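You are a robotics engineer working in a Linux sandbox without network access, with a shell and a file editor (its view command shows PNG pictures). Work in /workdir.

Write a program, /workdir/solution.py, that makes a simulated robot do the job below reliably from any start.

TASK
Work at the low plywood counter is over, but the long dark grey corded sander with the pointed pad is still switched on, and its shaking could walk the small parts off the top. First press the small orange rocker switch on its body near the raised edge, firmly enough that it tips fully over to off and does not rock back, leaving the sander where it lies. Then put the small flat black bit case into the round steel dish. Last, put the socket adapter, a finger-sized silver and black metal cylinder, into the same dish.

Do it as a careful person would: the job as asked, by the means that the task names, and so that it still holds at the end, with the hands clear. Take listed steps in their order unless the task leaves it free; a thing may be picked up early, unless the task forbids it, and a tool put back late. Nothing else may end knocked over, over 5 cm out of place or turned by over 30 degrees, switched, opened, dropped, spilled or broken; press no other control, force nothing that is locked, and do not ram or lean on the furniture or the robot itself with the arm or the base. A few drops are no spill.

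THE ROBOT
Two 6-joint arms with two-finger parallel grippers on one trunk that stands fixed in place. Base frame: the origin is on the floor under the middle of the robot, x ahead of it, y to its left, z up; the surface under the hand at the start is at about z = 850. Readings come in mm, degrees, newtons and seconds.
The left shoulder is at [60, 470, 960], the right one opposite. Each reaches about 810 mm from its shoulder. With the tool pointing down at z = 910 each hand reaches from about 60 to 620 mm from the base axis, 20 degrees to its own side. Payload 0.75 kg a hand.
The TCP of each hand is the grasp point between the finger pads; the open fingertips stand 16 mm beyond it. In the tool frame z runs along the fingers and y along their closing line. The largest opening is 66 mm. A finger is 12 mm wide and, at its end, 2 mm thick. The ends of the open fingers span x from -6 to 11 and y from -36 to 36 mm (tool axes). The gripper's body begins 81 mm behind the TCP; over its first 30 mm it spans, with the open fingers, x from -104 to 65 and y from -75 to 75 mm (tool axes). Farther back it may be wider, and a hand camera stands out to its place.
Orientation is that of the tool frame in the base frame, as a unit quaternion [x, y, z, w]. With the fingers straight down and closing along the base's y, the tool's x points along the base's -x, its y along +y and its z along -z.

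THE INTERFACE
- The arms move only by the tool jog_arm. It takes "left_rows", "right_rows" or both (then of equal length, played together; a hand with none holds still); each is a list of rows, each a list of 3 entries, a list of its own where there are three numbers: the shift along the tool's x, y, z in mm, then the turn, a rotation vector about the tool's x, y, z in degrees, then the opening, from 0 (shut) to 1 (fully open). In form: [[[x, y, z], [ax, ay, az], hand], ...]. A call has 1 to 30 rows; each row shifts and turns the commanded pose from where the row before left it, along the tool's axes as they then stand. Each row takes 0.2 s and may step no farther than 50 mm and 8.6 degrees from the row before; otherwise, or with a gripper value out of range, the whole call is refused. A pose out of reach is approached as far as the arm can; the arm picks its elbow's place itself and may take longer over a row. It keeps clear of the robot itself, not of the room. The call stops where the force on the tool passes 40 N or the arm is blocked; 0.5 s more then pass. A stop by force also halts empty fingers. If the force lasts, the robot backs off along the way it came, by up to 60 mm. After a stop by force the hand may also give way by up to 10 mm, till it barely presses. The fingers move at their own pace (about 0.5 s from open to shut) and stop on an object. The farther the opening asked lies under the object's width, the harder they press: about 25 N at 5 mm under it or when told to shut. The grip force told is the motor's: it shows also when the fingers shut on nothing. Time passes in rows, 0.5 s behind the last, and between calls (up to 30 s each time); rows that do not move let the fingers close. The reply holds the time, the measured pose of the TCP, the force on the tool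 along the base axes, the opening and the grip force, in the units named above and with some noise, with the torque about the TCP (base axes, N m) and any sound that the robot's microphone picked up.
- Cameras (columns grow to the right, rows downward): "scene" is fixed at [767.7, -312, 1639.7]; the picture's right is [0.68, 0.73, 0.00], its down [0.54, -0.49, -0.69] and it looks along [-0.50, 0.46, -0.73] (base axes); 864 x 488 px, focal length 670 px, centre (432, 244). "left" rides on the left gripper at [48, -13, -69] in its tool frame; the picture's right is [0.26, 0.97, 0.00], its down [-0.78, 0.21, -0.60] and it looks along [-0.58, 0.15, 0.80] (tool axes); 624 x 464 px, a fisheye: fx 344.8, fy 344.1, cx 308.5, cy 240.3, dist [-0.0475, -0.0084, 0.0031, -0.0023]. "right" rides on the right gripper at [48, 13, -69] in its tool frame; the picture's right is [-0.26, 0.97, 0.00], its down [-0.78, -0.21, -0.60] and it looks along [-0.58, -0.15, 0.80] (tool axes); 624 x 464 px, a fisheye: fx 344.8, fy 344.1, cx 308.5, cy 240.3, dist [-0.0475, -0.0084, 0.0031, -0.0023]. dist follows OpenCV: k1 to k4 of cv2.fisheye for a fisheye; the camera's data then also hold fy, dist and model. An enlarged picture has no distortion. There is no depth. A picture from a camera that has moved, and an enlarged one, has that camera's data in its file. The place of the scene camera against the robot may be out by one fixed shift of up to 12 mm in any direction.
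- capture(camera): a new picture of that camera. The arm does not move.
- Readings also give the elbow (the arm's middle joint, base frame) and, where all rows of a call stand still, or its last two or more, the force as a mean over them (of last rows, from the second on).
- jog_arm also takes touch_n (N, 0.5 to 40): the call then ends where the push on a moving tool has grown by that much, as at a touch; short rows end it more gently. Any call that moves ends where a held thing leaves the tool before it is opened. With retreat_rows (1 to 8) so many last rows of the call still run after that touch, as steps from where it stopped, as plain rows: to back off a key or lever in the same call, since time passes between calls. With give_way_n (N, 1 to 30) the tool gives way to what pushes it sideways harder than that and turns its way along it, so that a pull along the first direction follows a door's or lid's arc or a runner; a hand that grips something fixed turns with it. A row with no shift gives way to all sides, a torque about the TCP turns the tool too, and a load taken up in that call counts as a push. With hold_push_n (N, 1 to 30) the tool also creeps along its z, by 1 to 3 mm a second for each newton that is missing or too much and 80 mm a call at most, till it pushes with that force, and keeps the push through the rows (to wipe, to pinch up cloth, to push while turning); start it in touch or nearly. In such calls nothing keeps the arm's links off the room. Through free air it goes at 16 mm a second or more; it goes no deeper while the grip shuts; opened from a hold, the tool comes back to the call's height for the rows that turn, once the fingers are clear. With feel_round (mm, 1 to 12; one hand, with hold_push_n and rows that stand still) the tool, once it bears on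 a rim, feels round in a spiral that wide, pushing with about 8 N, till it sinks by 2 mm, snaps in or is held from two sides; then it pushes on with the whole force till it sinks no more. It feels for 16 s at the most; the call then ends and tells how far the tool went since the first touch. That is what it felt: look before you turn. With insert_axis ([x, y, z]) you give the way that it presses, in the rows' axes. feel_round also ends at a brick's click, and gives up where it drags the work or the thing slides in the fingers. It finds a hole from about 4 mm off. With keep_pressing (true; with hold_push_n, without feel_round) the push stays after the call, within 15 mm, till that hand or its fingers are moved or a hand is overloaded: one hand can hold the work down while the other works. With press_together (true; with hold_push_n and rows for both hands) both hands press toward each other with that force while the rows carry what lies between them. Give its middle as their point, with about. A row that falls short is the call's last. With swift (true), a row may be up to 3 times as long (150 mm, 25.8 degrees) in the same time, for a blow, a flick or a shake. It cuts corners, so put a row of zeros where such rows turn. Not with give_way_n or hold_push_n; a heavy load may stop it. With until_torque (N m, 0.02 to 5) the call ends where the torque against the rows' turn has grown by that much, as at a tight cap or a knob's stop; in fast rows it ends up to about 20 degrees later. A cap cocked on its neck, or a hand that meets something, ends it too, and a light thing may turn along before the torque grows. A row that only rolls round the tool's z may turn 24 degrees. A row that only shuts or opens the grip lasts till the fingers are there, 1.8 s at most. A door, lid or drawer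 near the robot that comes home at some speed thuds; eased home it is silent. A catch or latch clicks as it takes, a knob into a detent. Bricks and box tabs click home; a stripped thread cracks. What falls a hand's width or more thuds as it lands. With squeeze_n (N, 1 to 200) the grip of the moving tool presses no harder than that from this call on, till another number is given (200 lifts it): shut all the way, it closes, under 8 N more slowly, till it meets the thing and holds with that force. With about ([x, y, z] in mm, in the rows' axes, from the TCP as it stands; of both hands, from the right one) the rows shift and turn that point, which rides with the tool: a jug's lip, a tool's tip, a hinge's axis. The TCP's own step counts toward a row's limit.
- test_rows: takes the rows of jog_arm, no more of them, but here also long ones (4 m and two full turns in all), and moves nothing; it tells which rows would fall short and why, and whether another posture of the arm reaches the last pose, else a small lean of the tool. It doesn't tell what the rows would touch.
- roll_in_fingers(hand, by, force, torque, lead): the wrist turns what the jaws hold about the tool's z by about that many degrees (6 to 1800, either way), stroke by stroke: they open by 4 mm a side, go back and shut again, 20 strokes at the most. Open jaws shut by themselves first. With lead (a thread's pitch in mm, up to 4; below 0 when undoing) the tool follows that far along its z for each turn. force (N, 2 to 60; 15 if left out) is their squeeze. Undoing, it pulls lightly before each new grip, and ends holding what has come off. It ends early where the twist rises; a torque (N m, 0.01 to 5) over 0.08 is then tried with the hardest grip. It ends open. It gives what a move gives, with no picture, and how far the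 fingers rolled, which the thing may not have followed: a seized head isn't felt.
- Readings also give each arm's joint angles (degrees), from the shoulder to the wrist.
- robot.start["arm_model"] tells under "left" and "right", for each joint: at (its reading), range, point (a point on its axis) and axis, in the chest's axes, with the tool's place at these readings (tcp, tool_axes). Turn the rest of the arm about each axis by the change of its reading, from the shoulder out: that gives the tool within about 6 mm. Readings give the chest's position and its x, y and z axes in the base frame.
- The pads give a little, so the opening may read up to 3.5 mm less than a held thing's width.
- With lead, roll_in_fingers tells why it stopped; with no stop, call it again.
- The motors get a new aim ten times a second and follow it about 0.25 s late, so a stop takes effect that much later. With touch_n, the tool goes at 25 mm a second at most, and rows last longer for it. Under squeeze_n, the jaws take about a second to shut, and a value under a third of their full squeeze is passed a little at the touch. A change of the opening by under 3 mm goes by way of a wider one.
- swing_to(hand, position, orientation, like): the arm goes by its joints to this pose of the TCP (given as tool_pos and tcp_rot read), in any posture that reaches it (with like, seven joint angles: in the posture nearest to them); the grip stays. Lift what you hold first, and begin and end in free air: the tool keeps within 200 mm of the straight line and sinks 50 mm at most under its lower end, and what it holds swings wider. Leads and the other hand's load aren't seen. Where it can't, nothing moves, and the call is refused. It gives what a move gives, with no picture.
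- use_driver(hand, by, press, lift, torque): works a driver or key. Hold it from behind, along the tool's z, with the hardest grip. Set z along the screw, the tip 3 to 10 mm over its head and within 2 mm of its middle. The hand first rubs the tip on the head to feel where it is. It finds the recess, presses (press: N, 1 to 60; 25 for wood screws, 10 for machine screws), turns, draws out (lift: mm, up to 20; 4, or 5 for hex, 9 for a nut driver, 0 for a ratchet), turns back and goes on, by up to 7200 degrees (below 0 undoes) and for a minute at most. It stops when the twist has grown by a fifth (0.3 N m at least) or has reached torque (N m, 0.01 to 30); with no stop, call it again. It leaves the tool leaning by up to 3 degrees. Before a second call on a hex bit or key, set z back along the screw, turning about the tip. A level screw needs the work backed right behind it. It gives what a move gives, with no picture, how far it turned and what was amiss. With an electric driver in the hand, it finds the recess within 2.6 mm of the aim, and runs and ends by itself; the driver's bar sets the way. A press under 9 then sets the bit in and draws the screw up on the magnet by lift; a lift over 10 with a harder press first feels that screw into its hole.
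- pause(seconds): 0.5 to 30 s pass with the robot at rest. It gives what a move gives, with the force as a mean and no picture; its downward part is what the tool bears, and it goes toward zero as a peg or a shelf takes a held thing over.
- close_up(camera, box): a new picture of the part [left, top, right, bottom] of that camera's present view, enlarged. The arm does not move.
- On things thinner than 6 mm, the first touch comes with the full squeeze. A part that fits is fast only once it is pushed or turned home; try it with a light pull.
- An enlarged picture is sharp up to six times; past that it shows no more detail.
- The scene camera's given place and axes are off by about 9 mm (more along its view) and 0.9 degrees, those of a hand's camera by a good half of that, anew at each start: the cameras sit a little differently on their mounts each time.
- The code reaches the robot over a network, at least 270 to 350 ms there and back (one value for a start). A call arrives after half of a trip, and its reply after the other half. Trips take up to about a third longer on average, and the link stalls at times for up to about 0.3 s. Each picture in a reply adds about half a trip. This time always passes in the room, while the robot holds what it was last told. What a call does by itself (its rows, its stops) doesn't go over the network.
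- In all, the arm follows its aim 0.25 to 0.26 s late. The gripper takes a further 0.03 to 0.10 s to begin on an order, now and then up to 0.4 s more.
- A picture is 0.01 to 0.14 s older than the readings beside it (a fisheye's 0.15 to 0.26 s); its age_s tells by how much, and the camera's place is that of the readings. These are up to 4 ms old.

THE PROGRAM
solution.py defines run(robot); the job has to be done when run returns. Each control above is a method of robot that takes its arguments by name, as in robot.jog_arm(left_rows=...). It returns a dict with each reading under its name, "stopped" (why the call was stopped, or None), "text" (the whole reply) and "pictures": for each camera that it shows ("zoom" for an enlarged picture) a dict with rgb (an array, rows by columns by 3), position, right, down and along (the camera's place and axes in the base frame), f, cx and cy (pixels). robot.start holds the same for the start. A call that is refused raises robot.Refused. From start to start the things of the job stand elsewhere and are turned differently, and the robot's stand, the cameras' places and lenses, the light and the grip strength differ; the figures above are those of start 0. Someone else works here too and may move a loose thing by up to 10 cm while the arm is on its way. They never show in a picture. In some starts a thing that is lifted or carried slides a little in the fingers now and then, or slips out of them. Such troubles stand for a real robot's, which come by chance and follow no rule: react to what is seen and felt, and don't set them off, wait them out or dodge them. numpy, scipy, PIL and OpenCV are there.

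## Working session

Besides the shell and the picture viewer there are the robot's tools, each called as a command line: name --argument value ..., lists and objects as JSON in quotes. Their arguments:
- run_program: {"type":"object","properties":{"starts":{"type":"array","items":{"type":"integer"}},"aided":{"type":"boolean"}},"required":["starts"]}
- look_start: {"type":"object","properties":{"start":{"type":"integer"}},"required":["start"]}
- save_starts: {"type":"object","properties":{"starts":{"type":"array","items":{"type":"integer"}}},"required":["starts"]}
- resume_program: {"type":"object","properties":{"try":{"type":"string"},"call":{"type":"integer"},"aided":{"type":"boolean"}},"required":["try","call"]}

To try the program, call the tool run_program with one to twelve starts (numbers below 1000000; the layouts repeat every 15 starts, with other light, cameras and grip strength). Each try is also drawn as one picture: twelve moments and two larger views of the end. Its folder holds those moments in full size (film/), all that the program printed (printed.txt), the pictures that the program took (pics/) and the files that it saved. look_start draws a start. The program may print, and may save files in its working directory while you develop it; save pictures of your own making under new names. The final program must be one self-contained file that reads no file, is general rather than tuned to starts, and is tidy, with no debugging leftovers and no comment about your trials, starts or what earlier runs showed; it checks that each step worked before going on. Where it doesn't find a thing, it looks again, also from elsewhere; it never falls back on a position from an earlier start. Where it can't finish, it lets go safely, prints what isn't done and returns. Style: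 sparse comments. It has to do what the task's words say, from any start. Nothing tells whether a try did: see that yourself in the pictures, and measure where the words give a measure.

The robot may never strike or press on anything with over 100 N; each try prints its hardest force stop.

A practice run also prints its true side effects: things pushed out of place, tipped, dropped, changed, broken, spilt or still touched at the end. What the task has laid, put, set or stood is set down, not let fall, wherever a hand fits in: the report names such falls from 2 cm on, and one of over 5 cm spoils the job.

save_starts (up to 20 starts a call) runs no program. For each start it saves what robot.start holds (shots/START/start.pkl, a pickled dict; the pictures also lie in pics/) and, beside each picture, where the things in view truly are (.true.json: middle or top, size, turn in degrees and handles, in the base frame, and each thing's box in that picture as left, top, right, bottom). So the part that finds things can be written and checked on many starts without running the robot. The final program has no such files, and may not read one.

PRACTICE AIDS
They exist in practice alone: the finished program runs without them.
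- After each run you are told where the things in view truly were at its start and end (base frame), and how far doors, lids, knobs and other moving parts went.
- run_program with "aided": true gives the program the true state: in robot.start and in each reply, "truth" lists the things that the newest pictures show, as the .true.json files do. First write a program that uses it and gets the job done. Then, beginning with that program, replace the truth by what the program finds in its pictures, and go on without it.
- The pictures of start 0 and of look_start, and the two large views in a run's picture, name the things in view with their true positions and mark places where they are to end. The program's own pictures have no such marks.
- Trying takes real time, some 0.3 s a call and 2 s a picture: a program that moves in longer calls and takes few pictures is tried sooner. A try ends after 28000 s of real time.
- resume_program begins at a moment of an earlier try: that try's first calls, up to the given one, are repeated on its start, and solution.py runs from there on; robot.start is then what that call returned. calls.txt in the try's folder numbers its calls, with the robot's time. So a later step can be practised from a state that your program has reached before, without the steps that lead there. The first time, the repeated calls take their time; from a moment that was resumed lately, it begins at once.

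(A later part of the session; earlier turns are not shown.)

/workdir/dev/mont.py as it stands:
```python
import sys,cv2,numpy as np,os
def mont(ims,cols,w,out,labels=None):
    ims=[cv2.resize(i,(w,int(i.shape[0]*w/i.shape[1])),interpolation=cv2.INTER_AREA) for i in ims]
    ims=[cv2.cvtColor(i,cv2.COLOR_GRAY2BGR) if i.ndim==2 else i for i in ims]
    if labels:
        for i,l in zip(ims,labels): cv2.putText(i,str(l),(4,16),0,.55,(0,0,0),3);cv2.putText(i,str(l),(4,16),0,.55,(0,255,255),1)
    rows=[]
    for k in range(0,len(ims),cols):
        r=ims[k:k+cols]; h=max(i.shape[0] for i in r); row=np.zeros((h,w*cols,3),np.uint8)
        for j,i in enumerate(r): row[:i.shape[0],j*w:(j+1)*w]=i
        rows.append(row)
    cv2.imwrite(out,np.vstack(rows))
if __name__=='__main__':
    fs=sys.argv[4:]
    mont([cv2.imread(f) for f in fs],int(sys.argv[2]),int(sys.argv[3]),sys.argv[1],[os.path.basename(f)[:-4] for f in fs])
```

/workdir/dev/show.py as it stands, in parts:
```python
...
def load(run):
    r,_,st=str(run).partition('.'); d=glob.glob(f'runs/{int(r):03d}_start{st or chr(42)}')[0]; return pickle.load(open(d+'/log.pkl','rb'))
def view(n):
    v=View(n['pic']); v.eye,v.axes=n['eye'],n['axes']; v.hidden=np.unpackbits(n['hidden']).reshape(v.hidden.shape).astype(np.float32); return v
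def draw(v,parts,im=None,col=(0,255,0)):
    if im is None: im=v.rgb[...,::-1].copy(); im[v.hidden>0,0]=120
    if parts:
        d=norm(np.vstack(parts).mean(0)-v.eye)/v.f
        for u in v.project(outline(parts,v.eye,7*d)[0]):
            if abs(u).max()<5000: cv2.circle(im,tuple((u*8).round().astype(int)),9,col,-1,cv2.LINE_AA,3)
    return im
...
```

```bash
cd /workdir && grep -E '# (spot|sight|tilt|hold|SETBACK|costs)|TRUE|EVENT' runs/016_start59/trace.txt | dev/f | cut -c1-95 | head -75;  grep '# mount' runs/016_start59/trace.txt | dev/f | head -8
```

```text
3 # spot sander [548.6 183. 883.5] -88.76 0.64
3 # spot dish [ 605.2 -332.8 871. ] 0.03 0.27
3 # spot dish [ 539.7 -334. 871. ] 0.36 0.24
3 # spot dish [519.9 278. 871. ] 0.17 0.13
3 # spot dish [352.1 393.7 871. ] 0.05 0.13
3 # spot bit case [ 397.4 -190.9 858. ] 134.87 1.0
3 # spot socket adapter [454. -79.9 861. ] 42.57 0.44
5 # sight sander [550.7 168.1 886.8] -91.27 0.85 0.78 [-0.1 1.6 0. ]
11 # tilt left [-0.8 0.1 -0.5] [573.1 169.6 891.9]
18 EVENT click None
27 # spot dish [ 544.6 -336.9 871. ] 0.62 0.27
27 # spot dish [ 605.3 -333.3 871. ] -0.14 0.26
27 # spot dish [519.3 275.9 871. ] -0.68 0.14
27 # spot dish [347.7 392.7 871. ] -0.8 0.1
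29 # spot dish [ 103.5 -234.3 871. ] 0.54 0.02
31 # spot dish [382.6 102.2 871. ] 1.87 0.86
31 # costs 54.38 right
35 # sight bit case [ 393.4 -209.9 855.9] 130.87 0.99 1.0 [-1.2 -0.7 0. ]
35 # hold right 0.0 -90.0
37 # sight bit case [ 396.9 -210.3 856.2] 130.47 0.98 1.0 [-0.3 -0.6 0. ]
37 # tilt right [-1.9 -1.7 0.8] [ 400.1 -210.6 856.7]
39 # sight bit case [ 400.9 -210.1 857.3] 130.98 1.0 1.0 [ 0. 1.7 -0. ]
40 # spot socket adapter [452. -77.4 861. ] -136.43 0.44
40 # spot dish [397.2 240.2 871. ] 0.35 0.15
40 # spot dish [228.9 132. 871. ] 0.09 0.14
40 # spot dish [401.2 126.9 871. ] 0.04 0.13
40 # spot dish [577.9 134.7 871. ] -0.02 0.13
48 TRUE bit case [400.0, -210.0, 923.0] 135.0 1
50 TRUE bit case [271.0, -77.0, 921.0] -106.0 0
51 TRUE bit case [230.0, -29.0, 922.0] -68.0 0
52 TRUE bit case [229.0, -26.0, 915.0] -67.0 1
53 TRUE bit case [229.0, -27.0, 909.0] -67.0 1
54 TRUE bit case [229.0, -28.0, 903.0] -67.0 1
55 TRUE bit case [228.0, -26.0, 896.0] -67.0 1
56 TRUE bit case [229.0, -29.0, 887.0] -67.0 1
57 TRUE bit case [229.0, -27.0, 884.0] -67.0 1
58 TRUE bit case [228.0, -28.0, 875.0] -68.0 1
59 TRUE bit case [228.0, -27.0, 868.0] -67.0 1
60 TRUE bit case [229.0, -28.0, 863.0] -67.0 1
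61 TRUE bit case [230.0, -26.0, 859.0] -67.0 1
62 TRUE bit case [230.0, -26.0, 858.0] -67.0 1
63 TRUE bit case [184.0, -85.0, 53.0] 100.0 1
63 EVENT thud None
64 TRUE bit case [184.0, -85.0, 54.0] 100.0 0
64 # costs 0.25 left
67 # sight dish [373.1 101.6 868.5] 3.25 0.88 0.86 [ 0.2 0.5 -0. ]
67 # tilt left [-1.1 0.5 -0.5] [371.7 102. 868.2]
69 # sight bit case [227.8 -26.6 861.8] -91.5 0.19 1.0 [ 0. 0.2 -0. ]
69 # SETBACK the bit case is not where it was seen
71 # spot bit case [382.8 430.5 858. ] 171.15 0.39
71 # costs 0.0 left
73 # sight dish [372.3 101.8 868. ] 4.47 0.93 0.87 [ 0.3 0.2 -0. ]
73 # tilt left [-1.1 0.9 -0.5] [371.8 102.4 867.7]
75 # sight bit case [382.8 430.5 858. ] 171.15 0.0 1.0 [0. 0. 0.]
75 # SETBACK the bit case is not where it was seen
77 # spot bit case [574.9 62.2 858. ] 75.16 0.34
77 # spot bit case [379.6 424.8 858. ] 167.41 0.33
77 # costs 0.0 left
79 # sight dish [371.2 101.9 867.6] 3.37 0.93 0.86 [-0.1 -0.1 0. ]
79 # tilt left [-1.1 0.8 -0.5] [371.5 101.7 867.7]
81 # sight bit case [573.2 279.9 867.5] 144.44 0.21 1.0 [-0.6 -0.8 0. ]
81 # SETBACK the bit case is not where it was seen
83 # spot bit case [574.7 61.7 858. ] 74.88 0.35
83 # spot bit case [384.6 427.9 858. ] 170.32 0.32
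83 # spot bit case [442.6 -78.5 858. ] 41.84 0.04
83 # spot bit case [ 520.7 -361. 858. ] 88.2 0.0
85 # spot bit case [167.6 45.8 858. ] 86.52 0.38
85 # spot bit case [ 150.9 -226.7 858. ] 86.45 0.35
85 # spot bit case [167.6 -78.3 858. ] 75.62 0.16
85 # spot bit case [167.7 -35.1 858. ] 95.58 0.15
87 # spot bit case [358.8 84.6 858. ] 129.33 0.12
87 # spot bit case [389.1 69.1 858. ] 1.15 0.12
87 # spot bit case [446.5 86.6 858. ] 32.89 0.12
87 # spot bit case [470.7 -96.9 858. ] 15.09 0.09
89 # spot bit case [565.1 57.1 858. ] 110.95 0.29
5 # mount left [ 3.4 -0.2 -0.5] 0.61
8 # mount left [ 3.6 0.2 -0.4] 0.98
29 # mount right [-1. 3.7 1. ] 0.93
31 # mount right [-1.7 2.7 1.1] 0.91
35 # mount right [-0.1 3.2 1.1] 1.0
37 # mount right [-0.7 2.7 0.9] 1.0
39 # mount right [-0.3 2.7 1. ] 1.0
67 # mount left [ 3.2 0.2 -0.3] 0.56
```

```bash
cd /workdir && python3 - <<'E'
import sys; sys.path.insert(0,'dev')
from show import *
N=[n for n in load('16.59')[1] if n['a'][0] in('sight',) or (n['a'][0]=='spot' and n['i']<5 and n['a'][1]=='bit case')][:9]
mont([draw(view(n),n['parts']) for n in N],3,500,'dev/v.png',[f"{n['i']} "+' '.join(x if isinstance(x,str) else f'{x:.2f}' for x in n['a']) for n in N])
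E
```

```text
(no output)
```

View /workdir/dev/v.png

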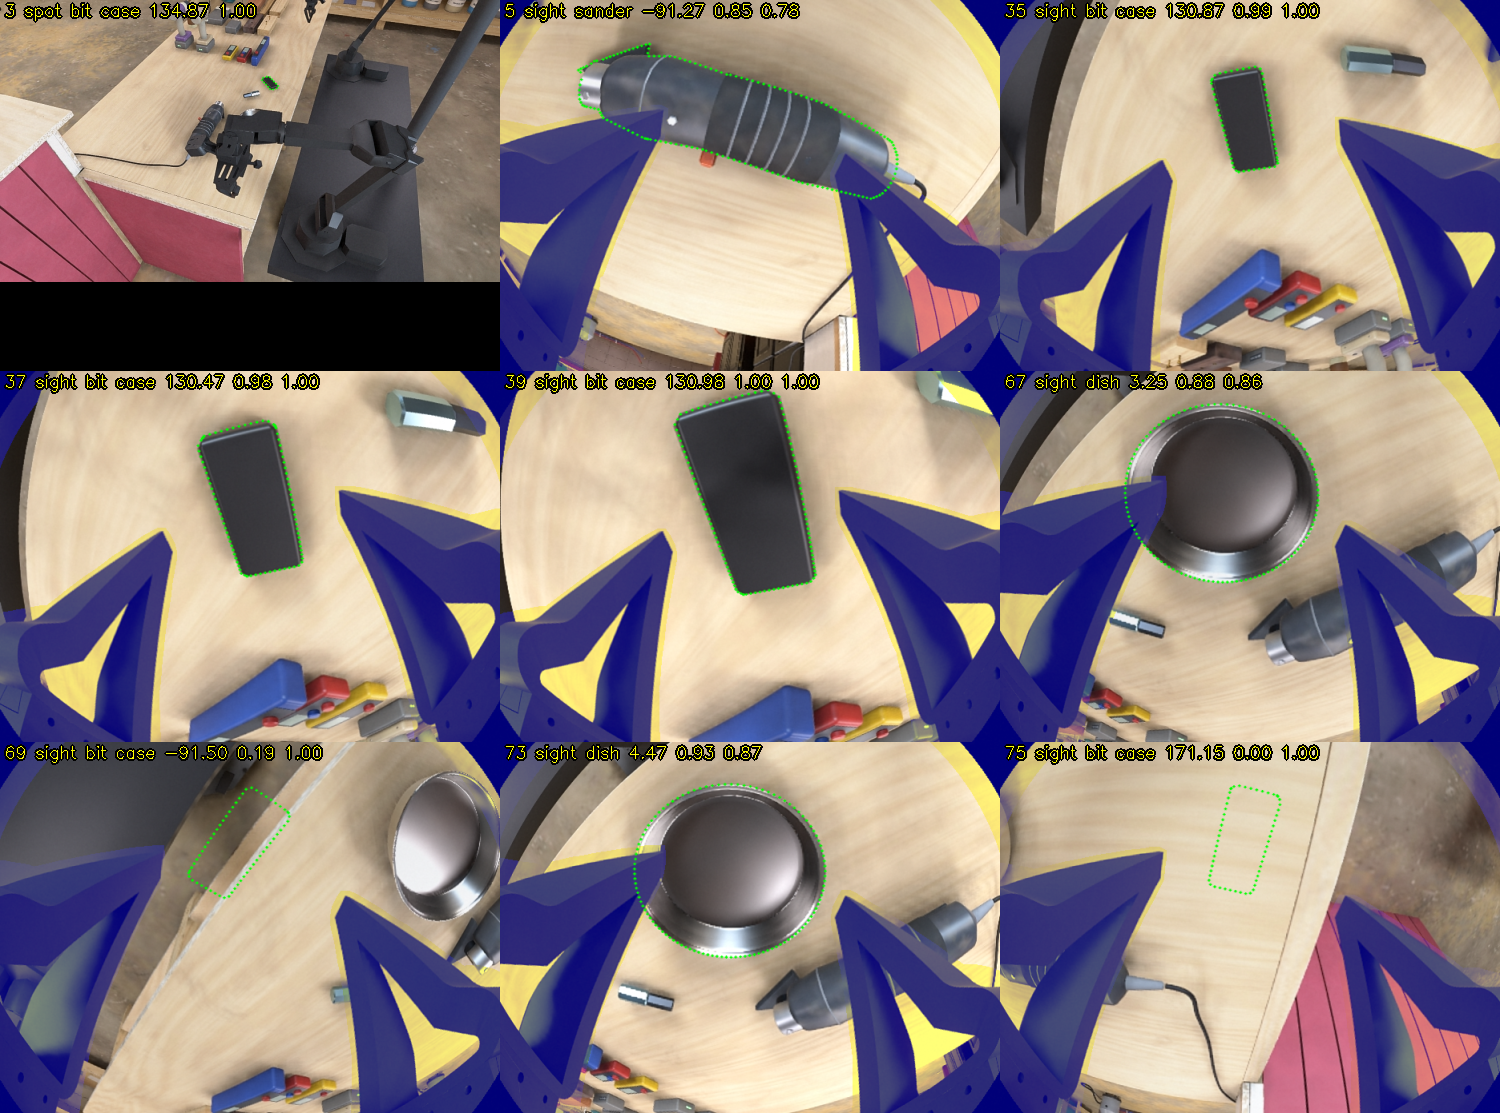

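```bash
cd /workdir && python3 - <<'E'
import sys; sys.path.insert(0,'dev')
from show import *
N=[]
for r,lo,m in (('16.59',90,4),('16.48',45,8)):
    n=[dict(n,r=r) for n in load(r)[1] if n['a'][1:2]==['bit case'] and n['i']>lo and ((n['a'][0]=='sight' and n['a'][3]>.5) or (n['a'][0]=='spot' and n['a'][3]>.55))]
    print(r,[(x['i'],x['a'][0][:2],round(float(x['a'][3]),2)) for x in n]); N+=n[:m]
mont([draw(view(n),n['parts']) for n in N],4,400,'dev/v.png',[f"{n['r']} {n['i']} "+' '.join(x if isinstance(x,str) else f'{x:.2f}' for x in n['a']) for n in N])
E
grep -E '# (SETBACK|DROP|tilt)' runs/016_start48/trace.txt | dev/f | cut -c1-70 | head -18; grep -E '# sight bit' runs/016_start48/trace.txt | dev/f | cut -c1-70 | tail -4
```

```text
16.59 [(95, 'sp', 0.59), (102, 'si', 0.57), (104, 'si', 0.57), (106, 'si', 0.58), (124, 'si', 0.51), (126, 'si', 0.57), (128, 'si', 0.53), (135, 'si', 0.55), (137, 'si', 0.56), (139, 'si', 0.61), (147, 'si', 0.55), (149, 'si', 0.53), (151, 'si', 0.58), (159, 'si', 0.55), (161, 'si', 0.63), (163, 'si', 0.65), (171, 'si', 0.56), (173, 'si', 0.53)]
16.48 [(67, 'sp', 0.67), (71, 'si', 0.67), (74, 'si', 0.56), (76, 'si', 0.57), (118, 'si', 0.55), (120, 'si', 0.51), (125, 'si', 0.56), (127, 'si', 0.52), (132, 'si', 0.54), (134, 'si', 0.54), (139, 'si', 0.55), (141, 'si', 0.54), (146, 'si', 0.56), (148, 'si', 0.54), (153, 'si', 0.56), (155, 'si', 0.51), (160, 'si', 0.53), (162, 'si', 0.54), (167, 'si', 0.55), (169, 'si', 0.54), (174, 'si', 0.55), (176, 'si', 0.53), (181, 'si', 0.55), (183, 'si', 0.55)]
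11 # tilt left [3.1 1.2 1.3] [519. 269.5 891.9]
25 # tilt right [0.2 1.9 0. ] [327.5 136.8 872.9]
30 # tilt right [0.6 2.9 0.7] [ 431.9 -180.4 860.7]
42 # DROP bit case 90 0 66.21 [291.2 54.4 872.9]
46 # SETBACK the bit case is not in the fingers
50 # tilt right [0.6 2.3 0.7] [325.6 138.7 871.1]
52 # tilt right [0.1 2.7 0.7] [325.4 136. 873.2]
69 # tilt right [0.6 2.1 0.7] [325.1 138.6 872. ]
74 # tilt right [1.8 1.7 0.4] [ 498.6 -296.6 877.4]
94 # SETBACK the bit case catches on something
120 # SETBACK the bit case has moved
127 # SETBACK the bit case has moved
134 # SETBACK the bit case has moved
141 # SETBACK the bit case has moved
148 # SETBACK the bit case has moved
155 # SETBACK the bit case has moved
162 # SETBACK the bit case has moved
169 # SETBACK the bit case has moved
174 # sight bit case [ 495.6 -291.6 848.4] 90.64 0.55 1.0 [ 0.8 -1.1 0
176 # sight bit case [ 496.9 -305.9 866.3] 90.12 0.53 0.99 [-1.8 -0.3 
181 # sight bit case [ 495.8 -291.3 847.9] 90.58 0.55 1.0 [ 1.6 -0.7 0
183 # sight bit case [ 496.2 -305.6 865.8] 90.22 0.55 0.97 [-1.2 -0. 0
```

View /workdir/dev/v.png

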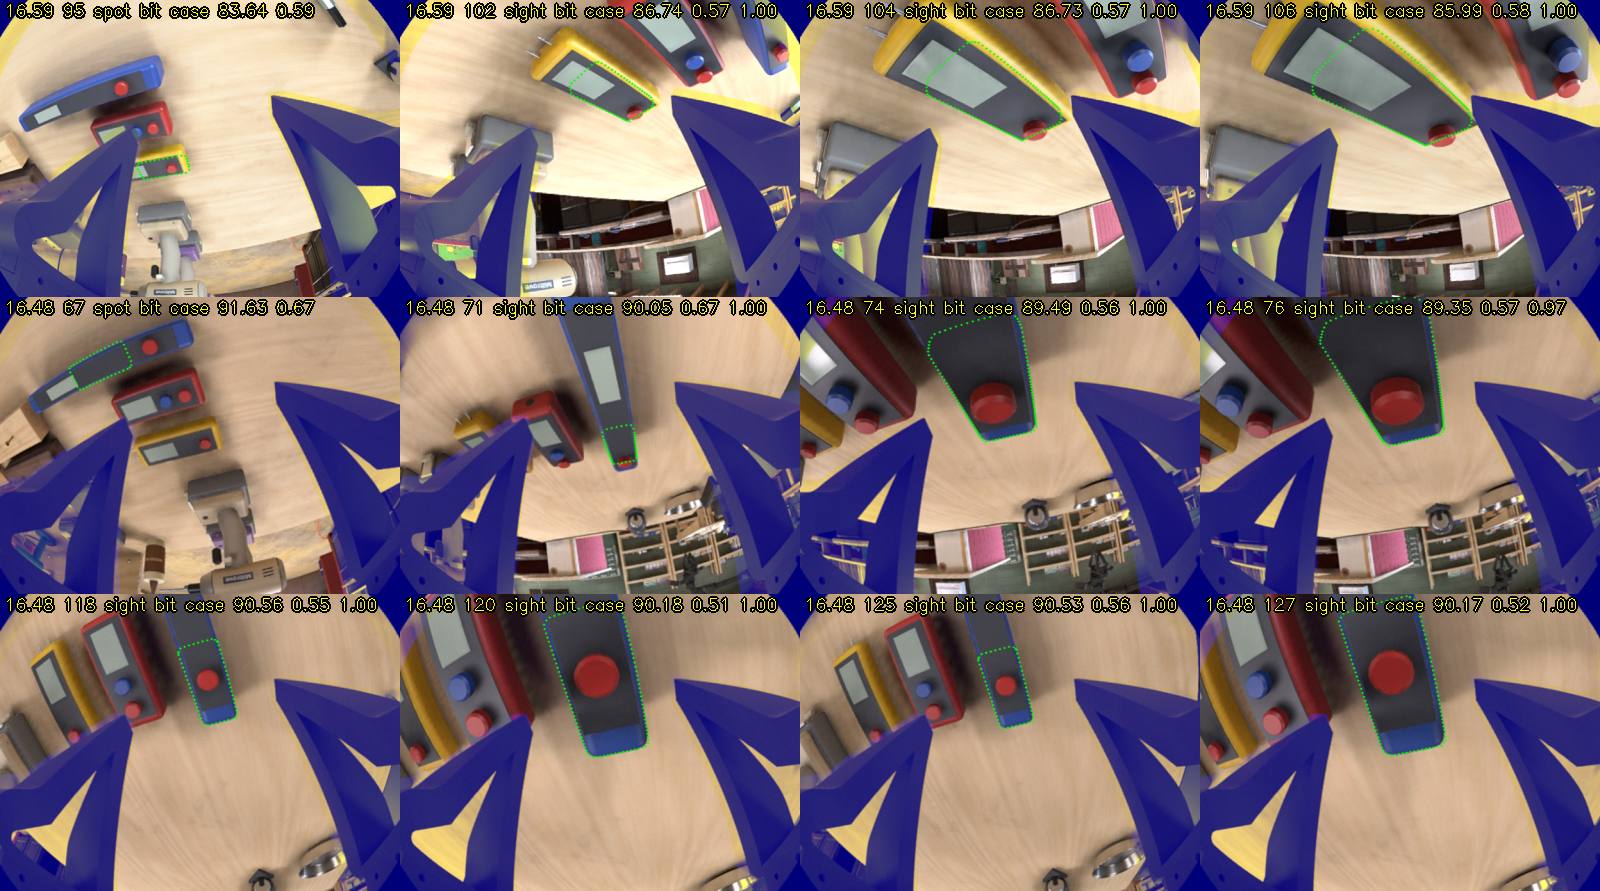

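```bash
cd /workdir; ls; wc -l src/*.py; cat src/d_job.py
```

```text
__pycache__
dev
pics
runs
shots
solution.py
src
start0
  267 src/a_vision.py
  171 src/b_things.py
  247 src/c_arm.py
  442 src/d_job.py
 1127 total


# ---------------------------------------------------------------- the job

GRIP_POINT = {CASE: np.array([0.0, 0.0, -5.0]), ADAPTER: np.array([-8.0, 0.0, -6.5])}
OFF_CENTRE = {CASE: 14.0, ADAPTER: 31.0}    # side by side in the dish
CARRY_GAP = 25.0
HAND_UNDERSIDE = np.array([[62, -25, -62], [62, 25, -62], [45, -75, -81], [45, 75, -81.0]])
YAW_CHOICES = np.array([0, 30, -30, 60, -60, 90])


def cheapest(options):
    return min(options, key=lambda option: option[0])


class Job:
    def __init__(self, robot):
        self.robot = robot
        self.arms = [Arm(robot, "left"), Arm(robot, "right")]
        self.active = None      # the arm that is out over the counter
        self.places = {}        # where each thing is thought to be on the counter
        self.in_scene = {}      # where the scene camera last showed it
        self.misses = []        # (thing, place) that a close look did not bear out
        self.left_at = {}       # where a thing left the fingers, if not seen on the counter since
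        self.stowed = {}        # the poses of the things in the dish, from its middle

    # ---- finding things

    def nearest_arm(self, point):
        return min(self.arms, key=lambda arm: norm(arm.shoulder - point))

    def take_turn(self, arm):
        for other in self.arms:
            if other is not arm:
                other.park()
        self.active = arm
        return arm

    def scene(self):
        return View(self.robot.capture(camera="scene")["pictures"]["scene"])

    def spot_in(self, view, thing, least, near=None):
        for pose in search(view, thing, near):
            place = thing.lying(view.cast(pose.pos, TABLE + thing.height / 2), pose.yaw)
            misses = sum(t is thing and norm(p - place.pos) < 30 for t, p in self.misses)
            sander = self.places.get(SANDER)
            on_sander = sander and SANDER.distance(sander, place.pos) < 10
            note("spot", thing.name, place.pos, pose.yaw, pose.match, view=view, parts=pose.place(thing.parts))
            if pose.match > least and misses < 2 and not on_sander:
                self.places[thing] = place
                if not view.fisheye:
                    self.in_scene[thing] = place
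                return True
        return False

    def survey(self, thing):
        """Search the counter with the hand cameras."""
        for y, x in product((-90, -280, 110, 310), (250, 410, 560)):
            point = np.array([x, y, TABLE])
            arm = self.take_turn(self.nearest_arm(point))
            arm.travel(arm.viewpoint(point, downward(0), 200, 45))
            if self.spot_in(arm.look(), thing, 0.55, point):
                return True
        self.misses.clear()
        return False

    def seek(self, thing):
        self.take_turn(None)
        view = self.scene()
        for other in (SANDER, DISH, CASE, ADAPTER):
            if other not in self.places and other not in self.stowed:
                self.spot_in(view, other, 0.3)
        return thing in self.places or self.survey(thing)

    def find(self, thing):
        if thing not in self.places and not self.seek(thing):
            raise Setback(f"the {thing.name} is nowhere to be seen")
        return self.places[thing]

    def glance(self, things):
        """Those of the things that the scene camera shows to have moved; notes where to."""
        view, moved = self.scene(), []
        for thing in things:
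            known, before = self.places[thing], self.in_scene.get(thing)
            self.spot_in(view, thing, 0.35, known.pos)
            if before and norm(self.in_scene[thing].pos - before.pos) > 15:
                moved.append(thing)
            else:
                self.places[thing] = known
        return moved

    def sight(self, arm, thing, view=None):
        """Measure the thing from where the hand is."""
        view, guess = view or arm.look(), self.places.pop(thing)
        pose = refine(view, thing, guess)
        if pose.match < 0.8:
            pose = likeliest([pose, *search(view, thing, guess.pos)])
        note("sight", thing.name, pose.pos, pose.yaw, pose.match, pose.shown, swing(pose.rot[:, 2], UP), view=view, parts=pose.place(thing.parts), guess=guess)
        if pose.match < 0.5:
            self.misses.append((thing, guess.pos))
            raise Setback(f"the {thing.name} is not where it was seen")
        if thing is DISH and pose.match > 0.7 and pose.shown > 0.6:
            pose = arm.correct_tilt(swing(pose.rot[:, 2], UP), pose)
        self.left_at.pop(thing, None)
        self.places[thing] = pose.flat
        return pose.flat

    def hover(self, arm, thing, rot):
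        place = self.find(thing)
        self.take_turn(arm).travel(arm.viewpoint(place.pos, rot, 130, 50 if thing is DISH else 30))

    def confirm(self, arm, thing, before, now, hand_before):
        """Two looks at a thing must agree, but for a small tilt of the hand, which is learnt."""
        way = arm.reading.pos - hand_before
        drift = now.pos - before.pos
        if norm(drift) > 5 + 0.17 * norm(way) or abs(wrap(now.yaw - before.yaw, 180)) > 6:
            raise Setback(f"the {thing.name} has moved")
        return arm.correct_tilt(swing(way - drift, way), now) if norm(way) > 60 else now

    # ---- the switch

    def see_rocker(self, arm, pivot, angles=(ROCKER_ON,)):
        """The rocker's pivot, as it would lie for each of these angles."""
        end = pivot.pos + pivot.rot @ turn(EX * 30) @ (EY * 16)
        view = arm.look_closely(end)
        count, _, stats, centres = cv2.connectedComponentsWithStats(np.uint8(view.orange == 1))
        if count > 1:
            off = centres[1 + stats[1:, cv2.CC_STAT_AREA].argmax()] - view.project(end)
            pivot = pivot + view.axes[:, :2] @ off * norm(end - view.eye) / view.f
        poses = [fit(view, rocker(angle), pivot, (8, 6, 4, 2, 1, 1), 15, 1, view.orange,
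                     lambda p: np.hypot(*(p + ROCKER_PIVOT).T[1:]) > 33) for angle in angles]
        for angle, pose in zip(angles, poses): note("rocker", angle, pose.pos, pose.match, view=view, parts=pose.place(rocker(angle)), guess=pivot)
        if max(pose.match for pose in poses) < 0.7:
            del self.places[SANDER]
            raise Setback("the switch is not to be seen on the sander")
        return [Pose(pose.pos, pivot.rot) for pose in poses]

    def approach_switch(self, arm):
        """Bring the shut fingers just over the rocker; gives its pivot and the tool's pose."""
        sander = self.places[SANDER]
        side = 1 if abs(wrap(sander.yaw + 90 - arm.bearing(sander.pos))) < 90 else -1
        self.hover(arm, SANDER, downward(sander.yaw + 90 * side))
        sander = self.sight(arm, SANDER)
        pivot, = self.see_rocker(arm, sander + sander.rot @ ROCKER_PIVOT)
        rot = arm.viewpoint(rocker_edge(pivot, ROCKER_OFF) + UP * 40,
                            downward(sander.yaw + 90 * side, 15 * side), 0).rot
        arm.settle(arm.viewpoint(rocker_edge(pivot, ROCKER_ON), rot, 105), 8.0)
        arm.look()      # to measure the camera's mount with the counter behind the fingers
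        pivot, = self.see_rocker(arm, pivot)
        arm.opening = 0.0
        for height in (35, 19):
            hand, above = arm.reading.pos, tip_at(rocker_edge(pivot, ROCKER_ON) + UP * height, rot)
            arm.settle(above, 4.0)
            pivot = self.confirm(arm, SANDER, pivot, *self.see_rocker(arm, pivot), hand)
        return pivot, above

    def switch_off(self):
        arm = self.nearest_arm(self.find(SANDER).pos)
        pivot, above = self.approach_switch(arm)
        earlier_clicks = arm.clicks
        arm.settle(tip_at(rocker_edge(pivot, ROCKER_ON + 8) + UP * 5, above.rot), 2.0, 6.0)
        for angle in np.arange(ROCKER_ON, ROCKER_OFF - 20, -7.5):
            snapped, aim = arm.clicks > earlier_clicks, tip_at(rocker_edge(pivot, angle), above.rot)
            arm.move(aim, 3.0)
            held_up = angle < ROCKER_ON - 10 and arm.reading.pos[2] - aim.pos[2] > 4.5
            if snapped or held_up or arm.force[2] > 20:
                break
        arm.settle(above, 3.0)
        if 0 < earlier_clicks == arm.clicks:    # it snapped over before and has stayed there
            return
        on, off = self.see_rocker(arm, pivot, (ROCKER_ON, ROCKER_OFF))
        if norm(on.pos - pivot.pos) < norm(off.pos - pivot.pos):
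            raise Setback("the switch did not tip over")

    # ---- choosing a hand, a hold and a place

    def is_tight(self, pose):
        points = pose.place([HAND_UNDERSIDE])[0]
        return any(np.any((thing.distance(place, points) < 15)
                          & (points[:, 2] < TABLE + thing.height + 6))
                   for thing, place in self.places.items())

    def effort(self, arm, pose):
        """How awkward it is to work at this pose; infinite if it can't be reached."""
        strain = arm.strain(pose + UP * 25)
        return np.inf if strain > 1 or self.is_tight(pose) else 15 * strain + 45 * strain ** 4

    def best_spot(self, arm, hold, spots):
        return cheapest((self.effort(arm, spot @ hold) + rank / 4, spot)
                        for rank, spot in enumerate(spots))

    def best_hold(self, arm, thing, spots=()):
        """The easiest way to take the thing to one of the spots: its cost and the tool's pose.

        A thing that lies far out is taken askew, so that the fingers turn it as they shut, or,
        unless it goes straight into the dish, by its nearer end.
        """
        into_dish = spots and DISH.distance(self.places[DISH], spots[0].pos) < 0
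        shorts, most_pitch = ((0,), 40) if into_dish else ((0, thing.length / 4), 45)
        best = np.inf, None
        for short, askew, pitch, yaw in product(shorts, (0, 15, -15, 28, -28),
                                                range(0, most_pitch + 1, 5), (0, 180)):
            point = GRIP_POINT[thing] + turn(UP * yaw) @ [-short, 0, pitch / 16]
            hold = tip_at(point, downward(yaw, pitch))
            grasp = self.places[thing] @ tip_at(point, downward(yaw + askew, pitch))
            cost = pitch + 3 * (max(pitch - 25, 0) + abs(askew) + short)
            if cost < best[0] and (cost := cost + self.effort(arm, grasp)) < best[0]:
                cost += self.best_spot(arm, hold, spots)[0] if spots else 0
                best = cheapest([best, (cost, grasp)])
        return best

    def best_arm(self, thing, spots=()):
        return cheapest((self.best_hold(arm, thing, spots)[0], arm) for arm in self.arms)

    def dish_spots(self, thing):
        """Places on the dish's floor, first those that the farther arm can serve too."""
        middle = self.find(DISH).pos
        if CASE in self.stowed:
            case = self.stowed[CASE]
            yaws, sides = [case.yaw], [1 if case.pos @ case.rot[:, 1] < 0 else -1]
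        else:
            far = max(self.arms, key=lambda arm: norm(arm.shoulder - middle))
            yaws, sides = far.bearing(middle) + YAW_CHOICES, [1, -1]
        up = DISH_FLOOR + (thing.height - DISH.height) / 2
        return [Pose(middle + turn(UP * yaw) @ [0, side * OFF_CENTRE[thing], up],
                     turn(UP * (yaw + flip))) for yaw, side, flip in product(yaws, sides, (0, 180))]

    def relay_spots(self, giver, thing):
        """A free place on the counter from where the arm by the dish can take the thing."""
        taker = self.nearest_arm(self.places[DISH].pos)
        self.take_turn(None)
        view, cell = self.scene(), 10
        grid = np.moveaxis(np.mgrid[150:650:cell, -400:400:cell, TABLE:TABLE + 1][..., 0], 0, 2)
        free = view.sample(cv2.medianBlur(view.solid, 5), view.project(grid), 1.0) < 0.6
        free |= thing.distance(self.places[thing], grid) < 25
        room = cell * cv2.distanceTransform(np.uint8(free), cv2.DIST_L2, 5)
        for other, place in self.places.items():
            if other is not thing:
                room = np.minimum(room, other.distance(place, grid))
        stretch = np.maximum(norm(grid - giver.shoulder, axis=2) - 40,
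                             norm(grid - taker.shoulder, axis=2))
        merit = np.minimum(room, 80) - 0.4 * np.maximum(stretch, 545) - 0.02 * stretch
        merit[room < thing.length / 2 + 10] = -np.inf
        if merit.max() == -np.inf:
            raise Setback("there is no room to pass it to the other hand")
        point = grid.reshape(-1, 3)[merit.argmax()]
        note("relay", point, room.flat[merit.argmax()], stretch.flat[merit.argmax()])
        return [thing.lying(point, yaw + flip)
                for yaw, flip in product(taker.bearing(point) + YAW_CHOICES, (0, 180))]

    def plan(self, thing):
        """The arm to use and, if the dish is too far for it, spots on the way there."""
        self.find(thing)
        cost, arm = self.best_arm(thing, self.dish_spots(thing))
        note("costs", cost, arm.side)
        if cost < 50:
            return arm, None
        hold_cost, giver = self.best_arm(thing)
        if hold_cost == np.inf:     # a close look may still show a way
            giver = self.nearest_arm(self.places[thing].pos)
        spots = self.relay_spots(giver, thing)
        note("relay costs", hold_cost, self.best_hold(giver, thing, spots)[0], giver.side)
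        if cost < self.best_hold(giver, thing, spots)[0] + 40:
            return arm, None
        return giver, spots

    # ---- moving the small parts

    def approach(self, arm, thing, spots):
        """Bring the open fingers just over the thing; gives the tool's pose for the grasp."""
        grasp = self.best_hold(arm, thing, spots)[1]
        outward = downward(arm.bearing(self.places[thing].pos))
        self.hover(arm, thing, grasp.rot if grasp else outward)
        place = self.sight(arm, thing)
        grasp = self.best_hold(arm, thing, spots)[1]
        if not grasp:
            raise Setback(f"the {arm.side} hand can't get at the {thing.name}")
        hold = place.inverse @ grasp
        note("hold", arm.side, np.degrees(np.arccos(min(1, -hold.rot[2, 2]))), heading(hold.rot[:, 1]))
        for distance, behind in ((50, 15), (thing.height / 2 + 13, 0)):
            hand = arm.reading.pos
            arm.settle(arm.viewpoint(place.pos, (place @ hold).rot, distance, behind), 4.0)
            place = self.confirm(arm, thing, place, self.sight(arm, thing), hand)
            self.places[thing] = place
        return place @ hold

    def pick(self, arm, thing, spots):
        grasp = self.approach(arm, thing, spots)
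        place, others = self.places[thing], [other for other in self.places if other is not thing]
        if DISH in self.glance(other for other in others if other is not SANDER):
            raise Setback("the dish has moved")
        if self.is_tight(grasp + UP * 6):
            raise Setback(f"something is in the way at the {thing.name}")
        sides = place.place([np.outer([-0.5, 0.5], EY * thing.width)])[0]
        room = min(other.distance(self.places[other], sides).min() for other in others)
        arm.grip(thing.width + 2 * np.clip(room - 8, 5, 13))
        arm.settle(arm.eased(grasp + UP * (thing.height + 3)), 3.0)
        if arm.lower(grasp):
            if arm.reading.pos[2] - grasp.pos[2] > 8:
                raise Setback(f"the fingers do not get down beside the {thing.name}")
            arm.move(arm.tool + UP * 1.5)
        arm.take(thing, place)
        arm.settle(arm.eased(arm.tool + UP * (DISH.height + CARRY_GAP)), 5.0, 10.0)
        arm.see_load()

    def carry(self, arm, spot, ground):
        """Take the load over the spot, clear of the dish's rim and of the sander."""
        thing, start = arm.load, arm.load_pose
        room = SANDER.distance(self.places[SANDER], np.linspace(start.pos, spot.pos, 30))
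        hurdle = SANDER if room.min() < min(thing.length / 2 + 12, room[0] - 3) else DISH
        height = ground + hurdle.height + CARRY_GAP + thing.height / 2
        if start.pos[2] < height:
            arm.settle(arm.eased(arm.tool + UP * (height - start.pos[2])), 5.0)
        arm.settle(arm.eased(spot @ arm.held.inverse + UP * (height - spot.pos[2])), 3.5)

    def part_with_load(self, arm):
        at = arm.load_pose
        self.places[arm.load] = self.left_at[arm.load] = arm.load.lying(at.pos, at.yaw)
        arm.release()

    def set_down(self, arm, spot):
        goal = spot @ arm.held.inverse
        arm.lower(goal + UP * -12)
        note("borne", arm.reading.pos - goal.pos)
        if arm.reading.pos[2] - goal.pos[2] > CASE.height + 6:
            raise Setback(f"the {arm.load.name} catches on something")
        self.part_with_load(arm)

    def lay_on_counter(self, arm, spots):
        spot = self.best_spot(arm, arm.held.inverse, spots)[1]
        spot += UP * (self.places[arm.load].pos[2] - spot.pos[2])
        self.carry(arm, spot, spot.pos[2] - arm.load.height / 2)
        self.set_down(arm, spot)

    def follow_dish(self, arm):
        """Check the dish's place by what shows of its rim past the load."""
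        self.glance([DISH])
        view, dish = arm.look(), self.places[DISH]
        view.hide(arm.load_pose.place(arm.load.parts), 10)
        seen = likeliest(refine(view, DISH, dish + [x, y, 0])
                         for x, y in product((0, -35, 35, -70, 70), repeat=2))
        note("follow", seen.pos, seen.pos - dish.pos, seen.match, seen.shown, view=view, parts=seen.place(DISH.parts), guess=dish)
        if seen.match > (0.3 if norm(seen.pos - dish.pos) < 20 else 0.42):
            self.places[DISH] = seen.flat

    def lay_in_dish(self, arm):
        for _ in range(5):
            dish = self.places[DISH]
            cost, spot = self.best_spot(arm, arm.held.inverse, self.dish_spots(arm.load))
            if cost == np.inf:
                break
            self.carry(arm, spot, dish.pos[2] - DISH.height / 2)
            self.follow_dish(arm)
            spot += self.places[DISH].pos - dish.pos
            if norm((spot.pos - arm.load_pose.pos)[:2]) < 10:
                return self.set_down(arm, spot)
        raise Setback(f"the {arm.side} hand can't get over the dish")

    def look_into_dish(self, arm, things, yaw=0.0):
        """Measure the dish and those of the things that show in it; gives the picture."""
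        self.hover(arm, DISH, downward(arm.bearing(self.find(DISH).pos) + yaw))
        view = arm.look()
        dish = self.sight(arm, DISH, view)
        view = arm.own_view(view.picture)   # again, with the tilt just learnt
        for thing in things:
            pose = search_dish(view, thing, dish)
            note("inside", thing.name, pose.pos - dish.pos, pose.yaw, pose.match, view=view, parts=pose.place(thing.parts), dish=dish)
            if pose.match > 0.36:
                self.stowed[thing] = pose + -dish.pos
                view.hide(pose.place(thing.parts))
        return view

    def lies_in_dish(self, thing):
        """Whether the thing left the fingers at the dish, and is in it rather than beside it."""
        left = self.left_at.get(thing)
        if not left or DISH.distance(self.find(DISH), left.pos) > 40:
            return False
        self.places.pop(thing, None)
        arm = self.active or self.nearest_arm(left.pos)
        for yaw in (0, 60):
            view = self.look_into_dish(arm, [*self.stowed, thing], yaw)
            if self.spot_in(view, thing, 0.6, left.pos):
                self.stowed.pop(thing, None)
                return False
            if thing in self.stowed:
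                return True
        if self.seek(thing) or DISH.distance(self.places[DISH], left.pos) > 0:
            return False
        print(f"The {thing.name} went into the dish, but can't be made out there.")
        self.stowed[thing] = left + -self.places[DISH].pos
        return True

    def stow(self, thing):
        for _ in range(4):
            if self.lies_in_dish(thing):
                return
            arm, relay = self.plan(thing)
            if relay:
                self.pick(arm, thing, relay)
                self.lay_on_counter(arm, relay)
            else:
                self.look_into_dish(arm, list(self.stowed))
                self.pick(arm, thing, self.dish_spots(thing))
                self.lay_in_dish(arm)
        raise Setback(f"the {thing.name} is not in the dish yet")

    def let_go(self):
        """Lay a load back where it was or, failing that, straight down; then get clear."""
        for arm in self.arms:
            if arm.load and arm.width > arm.load.width / 2:
                if spot := self.places.pop(arm.load, None):
                    self.carry(arm, spot, spot.pos[2] - arm.load.height / 2)
                arm.lower(arm.tool + UP * (TABLE - arm.reading.pos[2]))
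            if arm.load:
                self.part_with_load(arm)
            arm.rise()

    def persist(self, step, attempts):
        for _ in range(attempts):
            try:
                self.let_go()
                step()
                return True
            except (Setback, self.robot.Refused, ValueError, cv2.error) as setback:
                note("SETBACK", setback)
                print(f"Setback: {setback}")
        return False


def run(robot):
    job = Job(robot)
    steps = {"switch the sander off": job.switch_off,
             "put the bit case into the dish": lambda: job.stow(CASE),
             "put the socket adapter into the dish": lambda: job.stow(ADAPTER)}
    for name, step in list(steps.items()):
        if not job.persist(step, 12):
            break
        del steps[name]
    undone = list(steps)
    if not job.persist(lambda: job.take_turn(None), 4):
        undone.append("take the hands clear")
    print("Not done: " + "; ".join(undone) if undone else "Done.")
```

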